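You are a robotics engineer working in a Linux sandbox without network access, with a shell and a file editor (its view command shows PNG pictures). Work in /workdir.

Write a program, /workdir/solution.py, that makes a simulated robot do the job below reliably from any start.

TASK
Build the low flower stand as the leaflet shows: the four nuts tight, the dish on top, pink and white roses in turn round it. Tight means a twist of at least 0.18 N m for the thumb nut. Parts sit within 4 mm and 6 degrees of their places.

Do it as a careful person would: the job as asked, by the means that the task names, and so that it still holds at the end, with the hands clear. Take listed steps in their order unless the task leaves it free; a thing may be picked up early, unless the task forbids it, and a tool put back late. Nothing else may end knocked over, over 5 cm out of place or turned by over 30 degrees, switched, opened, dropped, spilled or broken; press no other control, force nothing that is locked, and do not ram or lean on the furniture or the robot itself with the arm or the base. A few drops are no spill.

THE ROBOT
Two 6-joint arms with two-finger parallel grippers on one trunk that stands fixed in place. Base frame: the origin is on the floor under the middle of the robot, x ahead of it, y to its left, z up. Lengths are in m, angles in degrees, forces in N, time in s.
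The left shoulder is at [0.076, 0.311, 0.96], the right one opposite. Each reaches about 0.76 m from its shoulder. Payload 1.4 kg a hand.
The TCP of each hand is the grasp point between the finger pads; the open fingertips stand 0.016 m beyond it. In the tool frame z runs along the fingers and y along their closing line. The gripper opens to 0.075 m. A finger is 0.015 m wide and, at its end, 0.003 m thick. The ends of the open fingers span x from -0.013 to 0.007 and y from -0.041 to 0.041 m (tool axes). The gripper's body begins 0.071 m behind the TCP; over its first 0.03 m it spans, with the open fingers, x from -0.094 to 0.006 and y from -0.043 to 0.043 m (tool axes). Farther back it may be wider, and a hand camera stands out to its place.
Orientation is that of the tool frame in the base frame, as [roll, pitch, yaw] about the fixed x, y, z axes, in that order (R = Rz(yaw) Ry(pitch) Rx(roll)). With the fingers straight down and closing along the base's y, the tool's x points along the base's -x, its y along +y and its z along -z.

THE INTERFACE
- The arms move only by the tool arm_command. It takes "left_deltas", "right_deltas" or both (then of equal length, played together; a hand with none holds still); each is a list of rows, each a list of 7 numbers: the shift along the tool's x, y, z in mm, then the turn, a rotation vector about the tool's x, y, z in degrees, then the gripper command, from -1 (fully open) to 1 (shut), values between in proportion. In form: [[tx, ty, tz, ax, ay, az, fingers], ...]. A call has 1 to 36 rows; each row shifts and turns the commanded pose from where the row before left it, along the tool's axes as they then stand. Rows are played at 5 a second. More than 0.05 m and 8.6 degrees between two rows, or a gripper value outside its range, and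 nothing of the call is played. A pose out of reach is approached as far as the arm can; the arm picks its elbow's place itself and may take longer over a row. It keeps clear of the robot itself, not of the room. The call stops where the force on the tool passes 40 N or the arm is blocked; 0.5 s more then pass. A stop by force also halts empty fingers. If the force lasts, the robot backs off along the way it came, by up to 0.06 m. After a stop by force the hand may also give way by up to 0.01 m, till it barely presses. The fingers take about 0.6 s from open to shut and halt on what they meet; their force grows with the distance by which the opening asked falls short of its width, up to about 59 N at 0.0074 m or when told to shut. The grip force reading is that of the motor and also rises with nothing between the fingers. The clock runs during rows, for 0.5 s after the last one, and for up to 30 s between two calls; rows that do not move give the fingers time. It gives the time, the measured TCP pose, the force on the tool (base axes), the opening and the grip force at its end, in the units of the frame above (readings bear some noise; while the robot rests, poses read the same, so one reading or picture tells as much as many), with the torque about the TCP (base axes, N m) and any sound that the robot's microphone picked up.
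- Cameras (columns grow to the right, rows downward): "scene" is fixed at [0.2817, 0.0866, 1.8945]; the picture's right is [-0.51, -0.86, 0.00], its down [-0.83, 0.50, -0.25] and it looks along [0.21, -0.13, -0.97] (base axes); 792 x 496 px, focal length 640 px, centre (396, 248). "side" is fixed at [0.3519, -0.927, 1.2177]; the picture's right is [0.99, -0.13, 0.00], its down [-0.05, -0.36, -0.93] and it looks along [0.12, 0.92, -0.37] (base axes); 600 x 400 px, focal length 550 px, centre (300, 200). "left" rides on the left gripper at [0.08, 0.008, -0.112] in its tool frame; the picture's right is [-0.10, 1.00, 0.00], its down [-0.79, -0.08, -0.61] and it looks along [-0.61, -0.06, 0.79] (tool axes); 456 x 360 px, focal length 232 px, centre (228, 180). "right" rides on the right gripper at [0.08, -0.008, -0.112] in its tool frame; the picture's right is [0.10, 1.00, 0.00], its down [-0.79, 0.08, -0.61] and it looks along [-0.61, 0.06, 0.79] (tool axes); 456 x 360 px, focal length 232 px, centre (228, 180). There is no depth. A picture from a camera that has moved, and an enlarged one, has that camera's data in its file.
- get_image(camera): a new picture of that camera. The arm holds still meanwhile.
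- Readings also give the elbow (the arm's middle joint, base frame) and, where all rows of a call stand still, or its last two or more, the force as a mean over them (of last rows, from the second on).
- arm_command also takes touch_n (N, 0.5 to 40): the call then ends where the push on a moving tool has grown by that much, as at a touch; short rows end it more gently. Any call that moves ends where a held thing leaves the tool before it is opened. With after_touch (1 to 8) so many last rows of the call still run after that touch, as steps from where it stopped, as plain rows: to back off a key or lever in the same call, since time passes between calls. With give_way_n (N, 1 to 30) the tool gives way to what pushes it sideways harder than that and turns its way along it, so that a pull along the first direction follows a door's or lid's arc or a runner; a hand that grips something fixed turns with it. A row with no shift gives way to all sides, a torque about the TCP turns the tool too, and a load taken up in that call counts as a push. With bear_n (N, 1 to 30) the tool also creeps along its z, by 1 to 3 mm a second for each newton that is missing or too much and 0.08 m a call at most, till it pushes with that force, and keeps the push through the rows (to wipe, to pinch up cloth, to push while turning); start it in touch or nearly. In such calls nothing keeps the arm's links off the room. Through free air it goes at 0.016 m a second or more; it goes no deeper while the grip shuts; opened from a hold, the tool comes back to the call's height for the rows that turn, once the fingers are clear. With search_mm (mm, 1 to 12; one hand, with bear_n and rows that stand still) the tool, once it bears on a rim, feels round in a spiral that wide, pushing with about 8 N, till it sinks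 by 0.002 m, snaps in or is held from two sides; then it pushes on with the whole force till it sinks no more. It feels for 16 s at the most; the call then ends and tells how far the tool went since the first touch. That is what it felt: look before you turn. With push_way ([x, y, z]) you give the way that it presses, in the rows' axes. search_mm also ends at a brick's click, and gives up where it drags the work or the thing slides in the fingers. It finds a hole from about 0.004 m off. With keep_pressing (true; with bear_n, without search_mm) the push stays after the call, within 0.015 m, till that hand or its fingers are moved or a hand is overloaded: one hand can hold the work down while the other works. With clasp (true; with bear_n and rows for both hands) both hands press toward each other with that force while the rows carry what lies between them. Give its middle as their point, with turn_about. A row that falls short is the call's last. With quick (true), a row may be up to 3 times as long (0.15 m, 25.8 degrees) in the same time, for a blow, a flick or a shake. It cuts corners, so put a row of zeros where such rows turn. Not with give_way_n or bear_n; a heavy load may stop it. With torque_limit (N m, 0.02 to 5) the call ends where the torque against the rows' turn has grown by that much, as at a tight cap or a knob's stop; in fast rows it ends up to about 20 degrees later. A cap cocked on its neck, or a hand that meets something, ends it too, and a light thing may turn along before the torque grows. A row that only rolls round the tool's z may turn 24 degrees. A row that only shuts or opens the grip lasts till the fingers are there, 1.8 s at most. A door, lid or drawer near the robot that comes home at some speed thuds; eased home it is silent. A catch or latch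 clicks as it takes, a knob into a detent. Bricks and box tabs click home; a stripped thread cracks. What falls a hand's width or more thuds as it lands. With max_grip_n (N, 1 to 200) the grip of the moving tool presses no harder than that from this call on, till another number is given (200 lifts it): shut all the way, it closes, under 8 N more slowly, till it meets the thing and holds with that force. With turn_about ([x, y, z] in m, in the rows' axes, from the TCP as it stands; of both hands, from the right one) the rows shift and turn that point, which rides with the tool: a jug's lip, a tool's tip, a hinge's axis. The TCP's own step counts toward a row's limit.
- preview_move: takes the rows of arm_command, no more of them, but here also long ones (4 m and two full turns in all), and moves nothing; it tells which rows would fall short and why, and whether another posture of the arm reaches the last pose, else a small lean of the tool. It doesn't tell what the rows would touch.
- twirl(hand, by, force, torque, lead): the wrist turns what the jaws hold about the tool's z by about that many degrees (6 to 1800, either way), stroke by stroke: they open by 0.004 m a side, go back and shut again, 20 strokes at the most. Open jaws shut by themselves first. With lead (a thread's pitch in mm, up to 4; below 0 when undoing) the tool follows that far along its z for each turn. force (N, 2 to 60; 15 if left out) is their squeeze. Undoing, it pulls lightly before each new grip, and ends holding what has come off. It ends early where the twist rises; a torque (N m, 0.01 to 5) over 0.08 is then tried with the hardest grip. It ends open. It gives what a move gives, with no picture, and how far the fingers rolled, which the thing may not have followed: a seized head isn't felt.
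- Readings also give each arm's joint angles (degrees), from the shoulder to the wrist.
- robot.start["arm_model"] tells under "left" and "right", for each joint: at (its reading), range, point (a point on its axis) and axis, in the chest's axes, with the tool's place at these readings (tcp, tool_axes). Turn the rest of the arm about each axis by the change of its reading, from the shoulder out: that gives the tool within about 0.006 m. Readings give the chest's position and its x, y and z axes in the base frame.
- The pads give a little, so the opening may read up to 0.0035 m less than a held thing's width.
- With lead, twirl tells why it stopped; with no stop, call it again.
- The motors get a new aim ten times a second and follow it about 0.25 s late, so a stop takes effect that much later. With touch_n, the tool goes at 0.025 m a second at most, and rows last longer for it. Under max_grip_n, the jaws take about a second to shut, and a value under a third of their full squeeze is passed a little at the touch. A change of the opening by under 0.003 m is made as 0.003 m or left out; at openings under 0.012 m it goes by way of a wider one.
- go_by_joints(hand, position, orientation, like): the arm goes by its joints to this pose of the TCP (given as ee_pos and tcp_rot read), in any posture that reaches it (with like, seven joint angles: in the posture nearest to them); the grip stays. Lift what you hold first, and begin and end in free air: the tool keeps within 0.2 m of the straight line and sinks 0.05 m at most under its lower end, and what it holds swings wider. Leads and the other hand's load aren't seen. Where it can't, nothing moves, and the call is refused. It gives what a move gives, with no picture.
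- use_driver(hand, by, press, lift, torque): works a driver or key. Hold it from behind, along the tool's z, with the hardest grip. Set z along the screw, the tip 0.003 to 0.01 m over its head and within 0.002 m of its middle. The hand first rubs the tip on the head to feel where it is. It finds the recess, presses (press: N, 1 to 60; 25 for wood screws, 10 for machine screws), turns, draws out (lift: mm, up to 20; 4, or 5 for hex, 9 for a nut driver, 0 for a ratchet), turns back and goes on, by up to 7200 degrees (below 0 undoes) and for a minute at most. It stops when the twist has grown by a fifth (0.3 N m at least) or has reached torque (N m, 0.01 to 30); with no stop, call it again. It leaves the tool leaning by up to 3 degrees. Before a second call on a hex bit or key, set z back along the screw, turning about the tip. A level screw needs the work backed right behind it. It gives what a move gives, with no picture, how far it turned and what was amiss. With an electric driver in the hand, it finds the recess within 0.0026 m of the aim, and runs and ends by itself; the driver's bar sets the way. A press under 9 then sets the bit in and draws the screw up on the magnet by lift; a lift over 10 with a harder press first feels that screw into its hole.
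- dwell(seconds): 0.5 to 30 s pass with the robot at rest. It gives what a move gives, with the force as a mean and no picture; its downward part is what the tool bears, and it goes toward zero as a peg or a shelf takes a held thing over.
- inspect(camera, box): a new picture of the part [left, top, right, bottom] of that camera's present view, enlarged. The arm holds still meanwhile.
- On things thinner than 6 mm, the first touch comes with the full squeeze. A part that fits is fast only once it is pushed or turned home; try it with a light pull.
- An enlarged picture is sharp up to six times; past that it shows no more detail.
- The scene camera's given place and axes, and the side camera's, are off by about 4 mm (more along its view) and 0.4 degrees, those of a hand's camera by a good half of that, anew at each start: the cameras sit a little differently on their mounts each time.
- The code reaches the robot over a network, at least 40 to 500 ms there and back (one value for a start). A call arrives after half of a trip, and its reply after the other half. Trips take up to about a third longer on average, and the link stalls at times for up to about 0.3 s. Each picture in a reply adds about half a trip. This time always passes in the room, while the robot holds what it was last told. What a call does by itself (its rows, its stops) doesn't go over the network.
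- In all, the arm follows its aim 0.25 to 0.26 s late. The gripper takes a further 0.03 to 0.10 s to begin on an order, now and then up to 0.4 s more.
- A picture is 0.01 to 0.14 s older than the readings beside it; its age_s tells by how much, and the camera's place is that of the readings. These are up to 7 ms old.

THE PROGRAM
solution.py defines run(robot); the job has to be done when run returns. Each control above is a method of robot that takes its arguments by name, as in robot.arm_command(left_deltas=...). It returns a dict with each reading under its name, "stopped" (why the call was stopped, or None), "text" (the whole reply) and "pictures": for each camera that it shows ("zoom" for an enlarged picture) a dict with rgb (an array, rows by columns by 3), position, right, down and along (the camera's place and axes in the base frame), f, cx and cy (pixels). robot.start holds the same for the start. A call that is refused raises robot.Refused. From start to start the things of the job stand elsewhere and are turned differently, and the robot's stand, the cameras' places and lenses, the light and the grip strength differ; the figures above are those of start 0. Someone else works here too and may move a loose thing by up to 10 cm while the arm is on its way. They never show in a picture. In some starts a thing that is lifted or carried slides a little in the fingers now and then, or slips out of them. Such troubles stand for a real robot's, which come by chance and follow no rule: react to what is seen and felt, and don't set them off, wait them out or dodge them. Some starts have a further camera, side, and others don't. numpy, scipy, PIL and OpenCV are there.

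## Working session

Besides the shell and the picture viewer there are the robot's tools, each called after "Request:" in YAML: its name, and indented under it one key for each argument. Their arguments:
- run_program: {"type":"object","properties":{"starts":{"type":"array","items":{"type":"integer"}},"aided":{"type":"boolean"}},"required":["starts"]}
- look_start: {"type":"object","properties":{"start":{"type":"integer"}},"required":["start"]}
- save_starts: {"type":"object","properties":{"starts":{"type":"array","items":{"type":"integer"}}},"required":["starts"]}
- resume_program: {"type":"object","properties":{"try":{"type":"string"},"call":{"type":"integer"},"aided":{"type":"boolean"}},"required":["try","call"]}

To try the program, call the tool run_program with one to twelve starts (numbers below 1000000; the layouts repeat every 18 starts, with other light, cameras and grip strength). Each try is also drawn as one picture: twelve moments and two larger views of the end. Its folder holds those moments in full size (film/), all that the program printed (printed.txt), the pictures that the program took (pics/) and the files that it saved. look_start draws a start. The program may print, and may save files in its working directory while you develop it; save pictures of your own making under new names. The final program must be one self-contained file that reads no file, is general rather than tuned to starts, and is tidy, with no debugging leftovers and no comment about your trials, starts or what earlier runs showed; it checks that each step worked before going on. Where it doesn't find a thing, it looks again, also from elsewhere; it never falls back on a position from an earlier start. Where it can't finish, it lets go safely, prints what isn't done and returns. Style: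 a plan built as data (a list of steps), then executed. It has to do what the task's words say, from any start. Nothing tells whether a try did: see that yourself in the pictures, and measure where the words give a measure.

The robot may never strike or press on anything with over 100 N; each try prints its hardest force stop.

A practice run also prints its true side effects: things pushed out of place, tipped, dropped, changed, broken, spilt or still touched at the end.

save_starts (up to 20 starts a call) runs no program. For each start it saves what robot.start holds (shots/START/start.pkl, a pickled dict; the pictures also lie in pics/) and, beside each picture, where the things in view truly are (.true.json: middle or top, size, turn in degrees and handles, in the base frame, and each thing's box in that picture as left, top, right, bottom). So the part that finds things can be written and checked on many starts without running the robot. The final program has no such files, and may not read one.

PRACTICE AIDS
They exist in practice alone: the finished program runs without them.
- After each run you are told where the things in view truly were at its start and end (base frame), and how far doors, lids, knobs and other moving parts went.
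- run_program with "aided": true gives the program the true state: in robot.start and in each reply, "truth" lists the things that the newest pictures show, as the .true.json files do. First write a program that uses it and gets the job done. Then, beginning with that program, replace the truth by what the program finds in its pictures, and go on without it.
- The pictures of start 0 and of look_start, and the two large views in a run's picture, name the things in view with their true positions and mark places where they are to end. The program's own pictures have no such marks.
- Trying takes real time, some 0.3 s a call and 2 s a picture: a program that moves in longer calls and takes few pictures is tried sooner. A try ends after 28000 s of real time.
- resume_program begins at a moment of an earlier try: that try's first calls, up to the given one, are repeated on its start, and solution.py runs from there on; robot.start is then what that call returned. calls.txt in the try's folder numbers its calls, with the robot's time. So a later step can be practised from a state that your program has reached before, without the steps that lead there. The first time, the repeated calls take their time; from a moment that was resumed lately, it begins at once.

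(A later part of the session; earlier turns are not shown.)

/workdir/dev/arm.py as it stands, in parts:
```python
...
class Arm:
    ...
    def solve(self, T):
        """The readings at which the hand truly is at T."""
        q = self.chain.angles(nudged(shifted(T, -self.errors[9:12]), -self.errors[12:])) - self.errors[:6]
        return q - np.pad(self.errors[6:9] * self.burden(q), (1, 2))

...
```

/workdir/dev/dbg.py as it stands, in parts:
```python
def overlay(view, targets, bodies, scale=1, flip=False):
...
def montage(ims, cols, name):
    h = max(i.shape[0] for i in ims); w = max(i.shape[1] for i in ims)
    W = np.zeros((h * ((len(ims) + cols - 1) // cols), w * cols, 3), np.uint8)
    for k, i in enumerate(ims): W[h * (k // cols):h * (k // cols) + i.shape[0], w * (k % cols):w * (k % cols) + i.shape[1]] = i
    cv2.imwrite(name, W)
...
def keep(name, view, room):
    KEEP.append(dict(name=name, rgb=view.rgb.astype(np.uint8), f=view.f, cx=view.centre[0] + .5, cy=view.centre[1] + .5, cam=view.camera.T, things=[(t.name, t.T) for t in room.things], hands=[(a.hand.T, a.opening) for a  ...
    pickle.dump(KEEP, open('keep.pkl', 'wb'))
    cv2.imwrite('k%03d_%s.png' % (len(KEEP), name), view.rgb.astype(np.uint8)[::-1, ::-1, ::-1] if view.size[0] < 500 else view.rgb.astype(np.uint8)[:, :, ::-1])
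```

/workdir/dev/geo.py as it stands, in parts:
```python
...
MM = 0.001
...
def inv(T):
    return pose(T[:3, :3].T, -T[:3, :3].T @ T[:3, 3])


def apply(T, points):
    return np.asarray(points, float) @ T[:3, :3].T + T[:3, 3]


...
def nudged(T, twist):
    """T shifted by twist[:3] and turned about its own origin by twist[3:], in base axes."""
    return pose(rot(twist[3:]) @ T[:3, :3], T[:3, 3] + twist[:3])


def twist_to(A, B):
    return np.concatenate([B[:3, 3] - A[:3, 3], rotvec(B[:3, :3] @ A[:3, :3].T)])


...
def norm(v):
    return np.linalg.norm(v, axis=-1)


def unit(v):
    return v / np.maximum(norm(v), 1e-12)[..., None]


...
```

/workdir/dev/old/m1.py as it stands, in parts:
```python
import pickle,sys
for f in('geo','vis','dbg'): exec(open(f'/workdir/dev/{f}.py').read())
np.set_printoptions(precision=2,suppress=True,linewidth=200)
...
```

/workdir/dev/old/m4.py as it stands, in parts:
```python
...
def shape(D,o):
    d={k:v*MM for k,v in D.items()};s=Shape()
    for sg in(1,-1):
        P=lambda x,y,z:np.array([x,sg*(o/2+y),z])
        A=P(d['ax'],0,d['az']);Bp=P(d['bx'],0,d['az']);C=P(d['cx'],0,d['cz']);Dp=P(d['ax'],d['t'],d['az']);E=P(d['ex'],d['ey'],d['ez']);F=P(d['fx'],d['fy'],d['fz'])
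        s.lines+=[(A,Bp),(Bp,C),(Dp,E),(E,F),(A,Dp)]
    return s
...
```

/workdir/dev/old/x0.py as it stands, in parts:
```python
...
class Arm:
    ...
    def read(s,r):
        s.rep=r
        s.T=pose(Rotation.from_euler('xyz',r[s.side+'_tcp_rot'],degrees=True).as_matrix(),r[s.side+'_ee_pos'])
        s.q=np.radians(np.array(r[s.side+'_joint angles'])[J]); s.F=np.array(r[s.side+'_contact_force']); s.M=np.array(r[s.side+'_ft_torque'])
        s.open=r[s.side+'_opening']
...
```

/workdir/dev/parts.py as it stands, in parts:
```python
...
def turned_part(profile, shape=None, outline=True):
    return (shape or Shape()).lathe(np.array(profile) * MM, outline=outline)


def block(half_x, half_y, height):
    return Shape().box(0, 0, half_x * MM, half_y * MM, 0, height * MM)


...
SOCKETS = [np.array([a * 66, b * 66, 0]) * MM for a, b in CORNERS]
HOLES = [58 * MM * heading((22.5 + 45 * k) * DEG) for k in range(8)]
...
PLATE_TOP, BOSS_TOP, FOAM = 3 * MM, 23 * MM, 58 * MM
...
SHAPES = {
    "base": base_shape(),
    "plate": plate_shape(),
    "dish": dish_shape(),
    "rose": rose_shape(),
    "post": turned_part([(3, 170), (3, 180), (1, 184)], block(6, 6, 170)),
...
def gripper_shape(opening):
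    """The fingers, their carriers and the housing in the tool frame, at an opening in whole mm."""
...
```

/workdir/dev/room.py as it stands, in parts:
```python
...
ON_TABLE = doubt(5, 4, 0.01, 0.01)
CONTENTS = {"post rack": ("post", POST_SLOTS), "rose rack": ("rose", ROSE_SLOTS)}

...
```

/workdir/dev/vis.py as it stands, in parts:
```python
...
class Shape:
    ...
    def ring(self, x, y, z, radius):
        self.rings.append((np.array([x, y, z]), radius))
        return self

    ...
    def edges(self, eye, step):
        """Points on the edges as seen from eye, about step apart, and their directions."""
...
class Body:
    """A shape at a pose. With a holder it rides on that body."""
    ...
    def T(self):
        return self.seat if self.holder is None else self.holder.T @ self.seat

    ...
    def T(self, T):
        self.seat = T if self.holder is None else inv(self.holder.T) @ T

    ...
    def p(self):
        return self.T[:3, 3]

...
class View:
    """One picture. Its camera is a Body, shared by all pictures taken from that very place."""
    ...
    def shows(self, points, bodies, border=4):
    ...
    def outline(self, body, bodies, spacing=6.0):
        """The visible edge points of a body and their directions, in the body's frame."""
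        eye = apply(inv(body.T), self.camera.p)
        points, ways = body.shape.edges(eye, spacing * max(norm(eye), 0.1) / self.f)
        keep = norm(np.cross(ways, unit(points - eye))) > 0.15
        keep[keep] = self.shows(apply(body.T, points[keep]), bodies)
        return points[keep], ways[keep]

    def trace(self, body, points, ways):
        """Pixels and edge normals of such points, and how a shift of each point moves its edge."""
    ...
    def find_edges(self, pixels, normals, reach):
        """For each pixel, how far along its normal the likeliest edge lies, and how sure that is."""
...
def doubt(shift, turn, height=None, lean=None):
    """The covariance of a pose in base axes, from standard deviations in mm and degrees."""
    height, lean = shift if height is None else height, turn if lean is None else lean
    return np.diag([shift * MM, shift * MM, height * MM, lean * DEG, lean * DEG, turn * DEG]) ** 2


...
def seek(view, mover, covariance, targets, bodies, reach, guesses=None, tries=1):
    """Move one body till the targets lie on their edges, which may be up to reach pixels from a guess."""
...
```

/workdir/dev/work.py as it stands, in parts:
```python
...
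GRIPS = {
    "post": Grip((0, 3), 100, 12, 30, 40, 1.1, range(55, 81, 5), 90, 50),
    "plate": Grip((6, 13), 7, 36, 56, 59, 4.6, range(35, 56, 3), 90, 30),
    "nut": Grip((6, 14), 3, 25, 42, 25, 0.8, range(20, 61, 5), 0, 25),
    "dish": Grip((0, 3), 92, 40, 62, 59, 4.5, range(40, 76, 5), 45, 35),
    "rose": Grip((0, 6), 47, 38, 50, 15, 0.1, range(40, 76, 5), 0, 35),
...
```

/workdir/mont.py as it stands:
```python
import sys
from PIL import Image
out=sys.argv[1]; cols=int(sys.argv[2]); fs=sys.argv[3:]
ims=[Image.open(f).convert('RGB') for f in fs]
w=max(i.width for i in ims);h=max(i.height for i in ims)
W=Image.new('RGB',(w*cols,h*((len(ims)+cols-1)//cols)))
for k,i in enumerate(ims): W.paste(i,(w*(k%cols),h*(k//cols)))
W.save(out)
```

Request:
run_program:
  starts: [3]

```text
start 3: the program ran to its end; ended at 352 s after 131 calls; force stops 0; side effects: silk rose is still touched; picture: runs/012_start3/film.png
truly, at the start (base frame, m): gilt post middle [0.71, 0.162, 0.84], turned -92.0 degrees; gilt post middle [0.656, 0.164, 0.84], turned -92.0 degrees; gilt post middle [0.602, 0.166, 0.84], turned -92.0 degrees; gilt post middle [0.548, 0.167, 0.84], turned -92.0 degrees; gilt top plate middle [0.642, 0.316, 0.751], turned -74.0 degrees; flower dish middle [0.631, -0.189, 0.792], turned -90.0 degrees; pink silk rose middle [0.508, -0.219, 0.776], turned -107.0 degrees; white silk rose middle [0.451, -0.201, 0.776], turned -107.0 degrees; pink silk rose middle [0.49, -0.276, 0.776], turned -107.0 degrees; white silk rose middle [0.433, -0.258, 0.776], turned -107.0 degrees; pink silk rose middle [0.472, -0.333, 0.776], turned -107.0 degrees; white silk rose middle [0.415, -0.315, 0.776], turned -107.0 degrees; pink silk rose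 middle [0.454, -0.39, 0.776], turned -107.0 degrees; white silk rose middle [0.397, -0.372, 0.776], turned -107.0 degrees; thumb nut middle [0.405, 0.194, 0.751], turned -52.0 degrees; thumb nut middle [0.353, 0.275, 0.751], turned -93.0 degrees
truly, at the end (base frame, m): gilt post middle [0.71, 0.162, 0.84], turned -92.0 degrees; gilt post middle [0.656, 0.164, 0.84], turned -92.0 degrees; gilt post middle [0.602, 0.166, 0.84], turned -92.0 degrees; gilt post middle [0.45, 0.246, 0.832], turned -91.0 degrees; gilt top plate middle [0.657, 0.315, 0.751], turned -75.0 degrees; flower dish middle [0.631, -0.189, 0.792], turned -91.0 degrees; pink silk rose middle [0.508, -0.219, 0.776], turned -107.0 degrees; white silk rose middle [0.451, -0.201, 0.776], turned -107.0 degrees; pink silk rose middle [0.49, -0.276, 0.776], turned -107.0 degrees; white silk rose middle [0.433, -0.258, 0.776], turned -107.0 degrees; pink silk rose middle [0.472, -0.333, 0.776], turned -107.0 degrees; white silk rose middle [0.415, -0.315, 0.776], turned -107.0 degrees; pink silk rose middle [0.454, -0.39, 0.776], turned -107.0 degrees; white silk rose middle [0.396, -0.371, 0.811], turned -107.0 degrees; thumb nut middle [0.405, 0.194, 0.751], turned -52.0 degrees; thumb nut middle [0.357, 0.28, 0.751], turned -93.0 degrees
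```

```bash
cd /workdir/runs/012_start3; tail -n +36 log.txt | grep -v route | cut -c1-200; python3 ../../mont.py /tmp/a.png 4 k00[3489]*.png k01[0234789]*.png k02[23]*
```

```text
[35] watch -0.28 1.59 [ 0.5  -0.18  0.97]
[37] lock right 385 226 [ 5.73 -1.43 -5.32  0.06  1.53 -0.65]
[48] 81.11354041099548
[48] nut ease 1.1005212860898894 [0.36 0.28 0.76] [ 0.22 -0.53 -0.82] [ 0.46 -0.35 -0.82] 1.2205801010131836
[50] lock left 467 280 [ 0.11  1.3   1.56 -0.2   0.11  0.11]
[50] look [('nut', [(26, 12)], array([-1.11, -3.84,  0.  ,  0.  , -0.  , -0.  ]))]
[51] glide miss [ 1.33  0.68  0.88 -0.01  0.07 -0.1 ]
[52] lock left 380 263 [-0.17  0.37  0.54 -0.08 -0.04  0.04]
[52] look [('nut', [(22, 9)], array([ 0.48, -1.61,  0.  ,  0.  ,  0.  , -0.  ]))]
[53] glide miss [-1.58  0.43  0.55  0.08  0.13 -0.01]
[55] settle miss [-0.1  -0.14 -0.31  0.01  0.01 -0.05] [-0.08 -0.47  0.    0.27 -0.04  0.12]
[56] shut 0.0238 21.0 [ 0.1  -0.13 -0.29  0.01  0.01  0.05]
[57] lift miss [-1.16 -0.16 -1.91 -0.03  0.5  -0.13] 0.0238
[58] watch 0.33 0.97 [ 0.41 -0.17  1.05]
[60] lock right 260 154 [-2.48  0.93 -1.11  0.27  0.5   0.25]
[69] 120.78243708610535
[69] plate ease 1.0986426030808913 [0.64 0.32 0.76] [ 0.76 -0.1  -0.64] [ 0.71 -0.3  -0.64] 0.7342245578765869
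[71] lock left 435 277 [ 1.44 -1.68  0.83 -0.19 -0.08  0.58]
[71] look [('plate', [(282, 267)], array([ 1.44,  2.05, -0.  ,  0.  , -0.  , -0.16]))]
[72] glide miss [ 0.72  0.09 -1.67 -0.25  0.12  0.24]
[73] lock left 424 328 [ 1.15 -0.09  0.46 -0.    0.08 -0.06]
[73] look [('plate', [(250, 235)], array([-0.19,  0.11, -0.  , -0.  , -0.  ,  0.11]))]
[74] glide miss [ 0.71 -0.07 -1.7   0.15  0.03 -0.08]
[76] settle miss [ 0.4   0.17 -0.98 -0.04  0.06 -0.12] [-0.06 -0.24 -0.25  0.27 -0.25  0.1 ]
[77] shut 0.0347 57.1 [ 0.43 -0.02 -0.87 -0.05  0.06 -0.02]
[78] lift miss [-10.83  -0.88 -15.93   0.03   3.09   0.14] 0.0347
[79] watch 0.13 0.71 [ 0.56 -0.19  1.07]
[81] lock right 191 112 [ 0.13  0.89 -0.05  0.05  0.07  0.05]
[92] 166.82753229141235
[92] dish ease 1.1635427364280115 [ 0.63 -0.19  0.83] [ 0.87 -0.36 -0.34] [ 0.87  0.36 -0.34] 0.9506809711456299
[94] lock right 166 66 [ 2.69  3.05  1.38  0.07 -0.34  0.02]
[94] look [('dish', [(166, 70)], array([-0.19, -2.44, -0.  ,  0.  ,  0.  ,  0.39]))]
[95] glide miss [-1.19 -0.94 -0.4  -0.2   0.08 -0.07]
[96] lock right 161 62 [ 2.16  2.09  2.46 -0.05 -0.13 -0.02]
[96] look [('dish', [(162, 64)], array([ 0.12, -2.59, -0.  ,  0.  ,  0.  ,  0.27]))]
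[97] glide miss [-0.56 -0.11  1.32 -0.09 -0.11  0.19]
[97] settle miss [-0.56 -0.11  1.32 -0.09 -0.11  0.19] [0. 0. 0. 0. 0. 0.]
[98] shut 0.0388 57.2 [-1.93 -0.16  1.04  0.2   0.23 -0.17]
[99] lift miss [ -6.41  -1.59 -14.94  -0.9    2.7    0.34] 0.0388
[100] watch 0.12 0.54 [0.46 0.16 1.1 ]
[102] lock left 124 103 [ 0.19  0.01 -0.45  0.07  0.    0.05]
[113] 204.87224221229553
[113] rose ease 1.1150253362709417 [ 0.4  -0.37  0.8 ] [ 0.17 -0.62 -0.77] [ 0.51  0.39 -0.77] 1.0853018760681152
[115] lock right 180 53 [-1.08  0.22 -2.81  0.02  0.01  0.05]
[115] look [('rose', [(24, 4)], array([-0.33, -0.06, -0.  ,  0.03, -0.1 ,  0.  ]))]
[116] glide miss [ 2.01  0.53  1.51  0.19 -0.38 -0.25]
[117] lock right 162 53 [-0.12  0.97 -3.28  0.04  0.06  0.03]
[117] look [('rose', [(24, 7)], array([ 0.02, -0.19,  0.  ,  0.06, -0.03,  0.  ]))]
[118] glide miss [ 3.47  0.7   2.77  0.2  -0.73 -0.29]
[120] settle miss [-0.35 -0.38  0.71  0.07 -0.01 -0.25] [-0.11 -0.11 -0.08  0.08  0.1  -0.01]
[121] shut 0.0374 13.0 [ 0.06  0.06  0.49  0.   -0.12 -0.08]
[122] lift miss [-0.37  0.63 -1.77 -0.02  0.14 -0.07] 0.0374
[123] watch 0.32 1.58 [0.41 0.13 1.08]
[125] lock left 291 178 [ 0.3   0.58 -0.59  0.1   0.05  0.12]
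```

View /tmp/a.png

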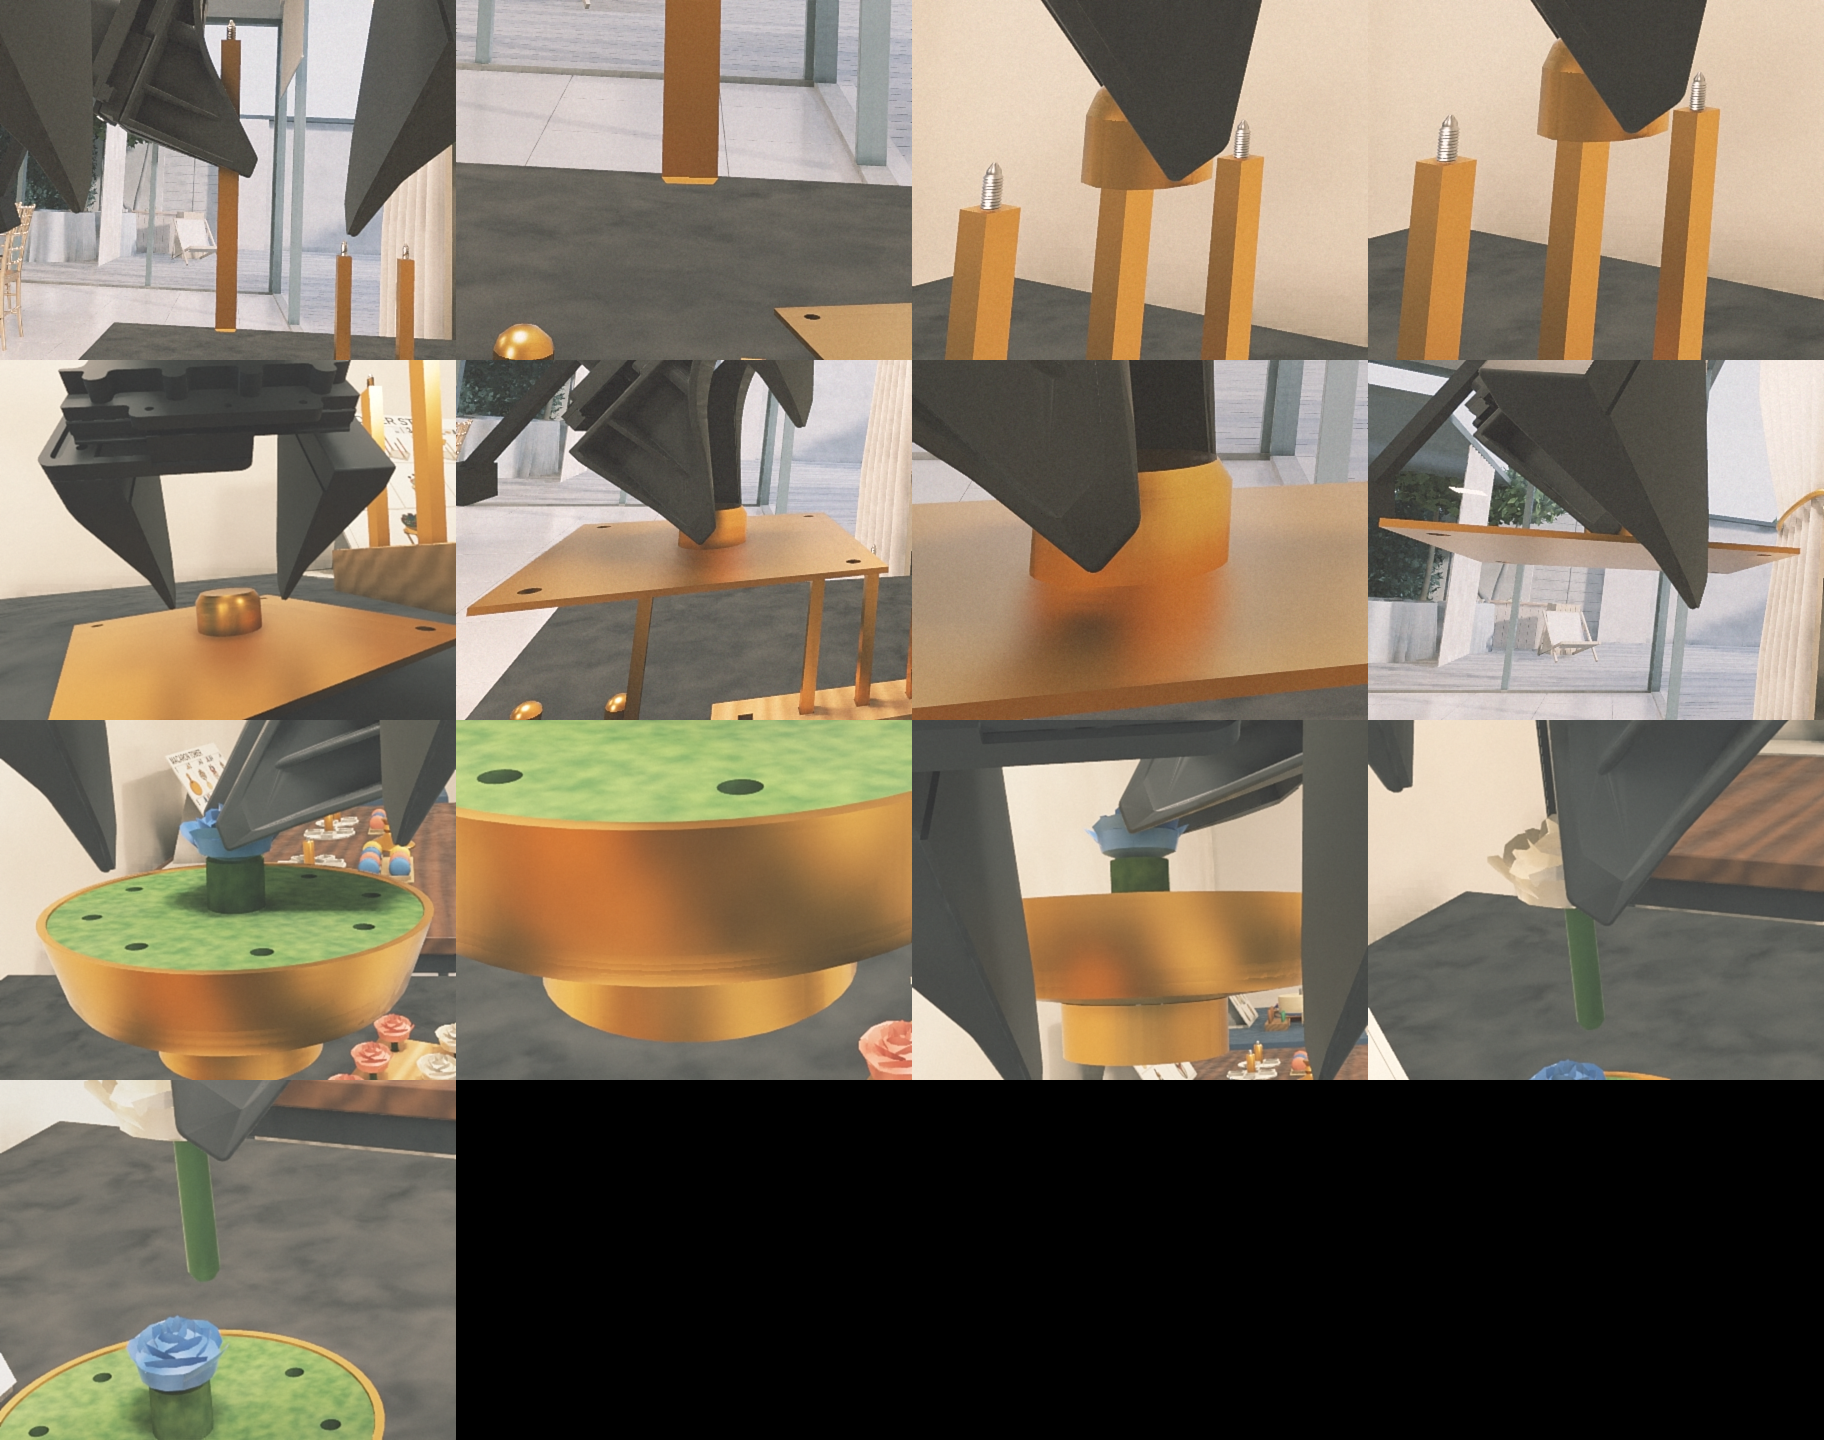

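```bash
cd /workdir/dev; sed -i 's/12, 30, 40, 1.1/12, 30, 40, 0.6/; s/56, 59, 4.6/56, 59, 2.7/; s/42, 25, 0.8/42, 25, 0.7/; s/62, 59, 4.5/62, 59, 2.6/' work.py
cat > dims.py <<'E'
import sys
for f in('geo','vis','chain','parts','dbg'): exec(open(f'/workdir/dev/{f}.py').read())
D=dict(rl=112,rw=27,rh=40,nr=12.3,nh=12,nr2=11.3,nh2=16,nr3=7,nh3=20.5,sr=3.2,hb=38,hr=15,hr2=17.5,hz2=44,rim=79,rimz=59,rimin=75.3,wr=70,wz=29,wr2=62,wz2=22,fr=32,fz=20,st=12,stz=81,kr=16,kr2=19,kz2=88,br=18,bz=18,br2=15,rrl=115,rrw=52.5,rrh=28)
def shapes(D):
    globals().update({'_'+k:v for k,v in D.items()});S=dict(SHAPES)
    S['post rack']=block(_rl,_rw,_rh);S['rose rack']=block(_rrl,_rrw,_rrh)
    S['nut']=turned_part([(_nr,0),(_nr,_nh),(_nr2,_nh2),(_nr3,_nh3),(2,22)]).ring(0,0,0,_nr*MM).ring(0,0,_nh*MM,_nr*MM)
    s=turned_part([(_sr,0.5),(_sr,_hb)]).ring(0,0,0,(_sr-.6)*MM);turned_part([(_hr,_hb),(_hr2,_hz2)],s).ring(0,0,_hb*MM,_hr*MM);S['rose']=turned_part([(_hr2,_hz2),(19,49),(10,57)],s,False)
    s=turned_part([(_fr,0),(_fr,_fz)]).ring(0,0,0,_fr*MM);turned_part([(_wr2,_wz2),(_wr,_wz),(_rim,_rimz-1)],s).ring(0,0,_rimz*MM,_rim*MM).ring(0,0,_rimz*MM,_rimin*MM)
    turned_part([(_st,58),(_st,_stz)],s).ring(0,0,FOAM,_st*MM);turned_part([(_kr,_stz),(_kr2,_kz2)],s).ring(0,0,_stz*MM,_kr*MM);turned_part([(_kr2,_kz2),(20,95),(10,104)],s,False)
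    for x,y,_ in HOLES: s.ring(x,y,FOAM,4*MM)
    S['dish']=s
    s=turned_part([(_br,3),(_br,_bz),(_br2,23)],block(80,80,3)).ring(0,0,PLATE_TOP,_br*MM).ring(0,0,BOSS_TOP,_br2*MM)
    for x,y,_ in SOCKETS: s.ring(x,y,PLATE_TOP,3.75*MM)
    S['plate']=s
    return S
K=[k for r in sys.argv[1:] for k in pickle.load(open(f'/workdir/runs/{r}/keep.pkl','rb'))]
S=shapes(D);V=[]
for k in K:
    c=Body('c',None,k['cam']);v=View(k,c,[Body('g',gripper_shape(round(o/MM)),T,c if norm(T[:3,3]-c.p)<.15 else None,1*MM) for T,o in k['hands']]);v.name=k['name']
    v.B=[Body(n,S[n],T) for n,T in k['things']];v.B=[b for b in v.B if len(v.outline(b,v.B)[0])>4]
    if not v.B: continue
    seek(v,c,doubt(2,.3),v.B,v.B,.03*v.f)
    for b in v.B:
        b.cov=doubt(2,1,2,2) if b.p[2]>.76 else doubt(1,.5,.05,.05)
        if b.p[2]>.76: seek(v,b,b.cov,[b],v.B,.03*v.f)
    v.first={b:b.T for b in v.B+[c]};V.append(v)
def step(reach):
    global S
    keys=list(D);n=len(keys);HH=np.eye(n)/3.**2;gg=np.zeros(n);Sd={k:shapes({**D,k:D[k]+1e-3}) for k in keys};back=[]
    for v in V:
        free={b:b.cov for b in v.B};free[v.camera]=doubt(2,.3);sl={b:n+6*i for i,b in enumerate(free)};N=n+6*len(free)
        H=block_diag(np.zeros((n,n)),*[np.linalg.inv(c) for c in free.values()]);g=H@np.r_[np.zeros(n),np.concatenate([twist_to(b.T,v.first[b]) for b in free])]
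        for b in v.B:
            eye=apply(inv(b.T),v.camera.p);st=6*max(norm(eye),.1)/v.f
            P,W=b.shape.edges(eye,st);kp=(norm(np.cross(W,unit(P-eye)))>.15)&v.shows(apply(b.T,P),v.B)
            if kp.sum()<3: continue
            px,nn,world,slope=v.trace(b,P[kp],W[kp]);r=reach*max(1,(v.f/norm(eye)/2000));off,sure=v.find_edges(px,nn,r);w=sure/(1+(off/(.5*r))**2)**2/.5
            A=np.zeros((len(px),N))
            for j,k in enumerate(keys):
                P2,_=Sd[k][b.name].edges(eye,st)
                if len(P2)==len(P): A[:,j]=(((P2-P)[kp]@b.T[:3,:3].T)*slope).sum(1)/1e-3
            for m,s in((b,1),(v.camera,-1)): A[:,sl[m]:sl[m]+6]=s*np.hstack([slope,np.cross(world-m.p,slope)])
            H+=A.T@(A*w[:,None]);g+=A.T@(w*off)
        Hi=np.linalg.inv(H[n:,n:]);HH+=H[:n,:n]-H[:n,n:]@Hi@H[n:,:n];gg+=g[:n]-H[:n,n:]@Hi@g[n:];back.append((free,Hi,H[n:,:n],g[n:]))
    x=np.linalg.solve(HH,gg)
    for j,k in enumerate(keys): D[k]+=x[j]
    S=shapes(D)
    for free,Hi,C,g in back:
        y=Hi@(g-C@x)
        for i,b in enumerate(free):
            b.T=nudged(b.T,y[6*i:6*i+6])
            if b.shape: b.shape=S[b.name]
    return np.sqrt(np.diag(np.linalg.inv(HH)))
for r in (5,5,4,4,3,3,2,2,1.5,1.5): sd=step(r)
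print({k:(round(float(v),1),round(float(s),1)) for (k,v),s in zip(D.items(),sd)})
sel=[v for v in V if any(n in v.name for n in('nut','dish','rose','post_pre'))]
montage([overlay(v,v.B,v.B,1,True) for v in sel][:20],4,'/tmp/a.png')
E
OMP_NUM_THREADS=1 python3 dims.py 012_start3 011_start0
```

```text
{'rl': (109.9, 0.6), 'rw': (29.9, 0.2), 'rh': (40.6, 0.3), 'nr': (12.4, 0.0), 'nh': (13.3, 0.1), 'nr2': (10.9, 0.1), 'nh2': (16.8, 0.1), 'nr3': (6.4, 0.1), 'nh3': (20.6, 0.1), 'sr': (3.3, 0.0), 'hb': (36.6, 0.2), 'hr': (14.6, 0.1), 'hr2': (16.5, 0.7), 'hz2': (44.3, 2.9), 'rim': (79.2, 0.1), 'rimz': (58.7, 0.1), 'rimin': (75.9, 0.1), 'wr': (68.7, 0.2), 'wz': (28.0, 0.2), 'wr2': (61.5, 2.4), 'wz2': (22.4, 1.8), 'fr': (33.8, 0.1), 'fz': (20.0, 3.0), 'st': (11.9, 0.0), 'stz': (80.7, 0.1), 'kr': (14.8, 0.1), 'kr2': (17.8, 1.2), 'kz2': (88.6, 2.8), 'br': (17.9, 0.0), 'bz': (18.4, 0.2), 'br2': (14.7, 0.1), 'rrl': (116.0, 0.5), 'rrw': (52.8, 0.2), 'rrh': (28.3, 0.2)}
```

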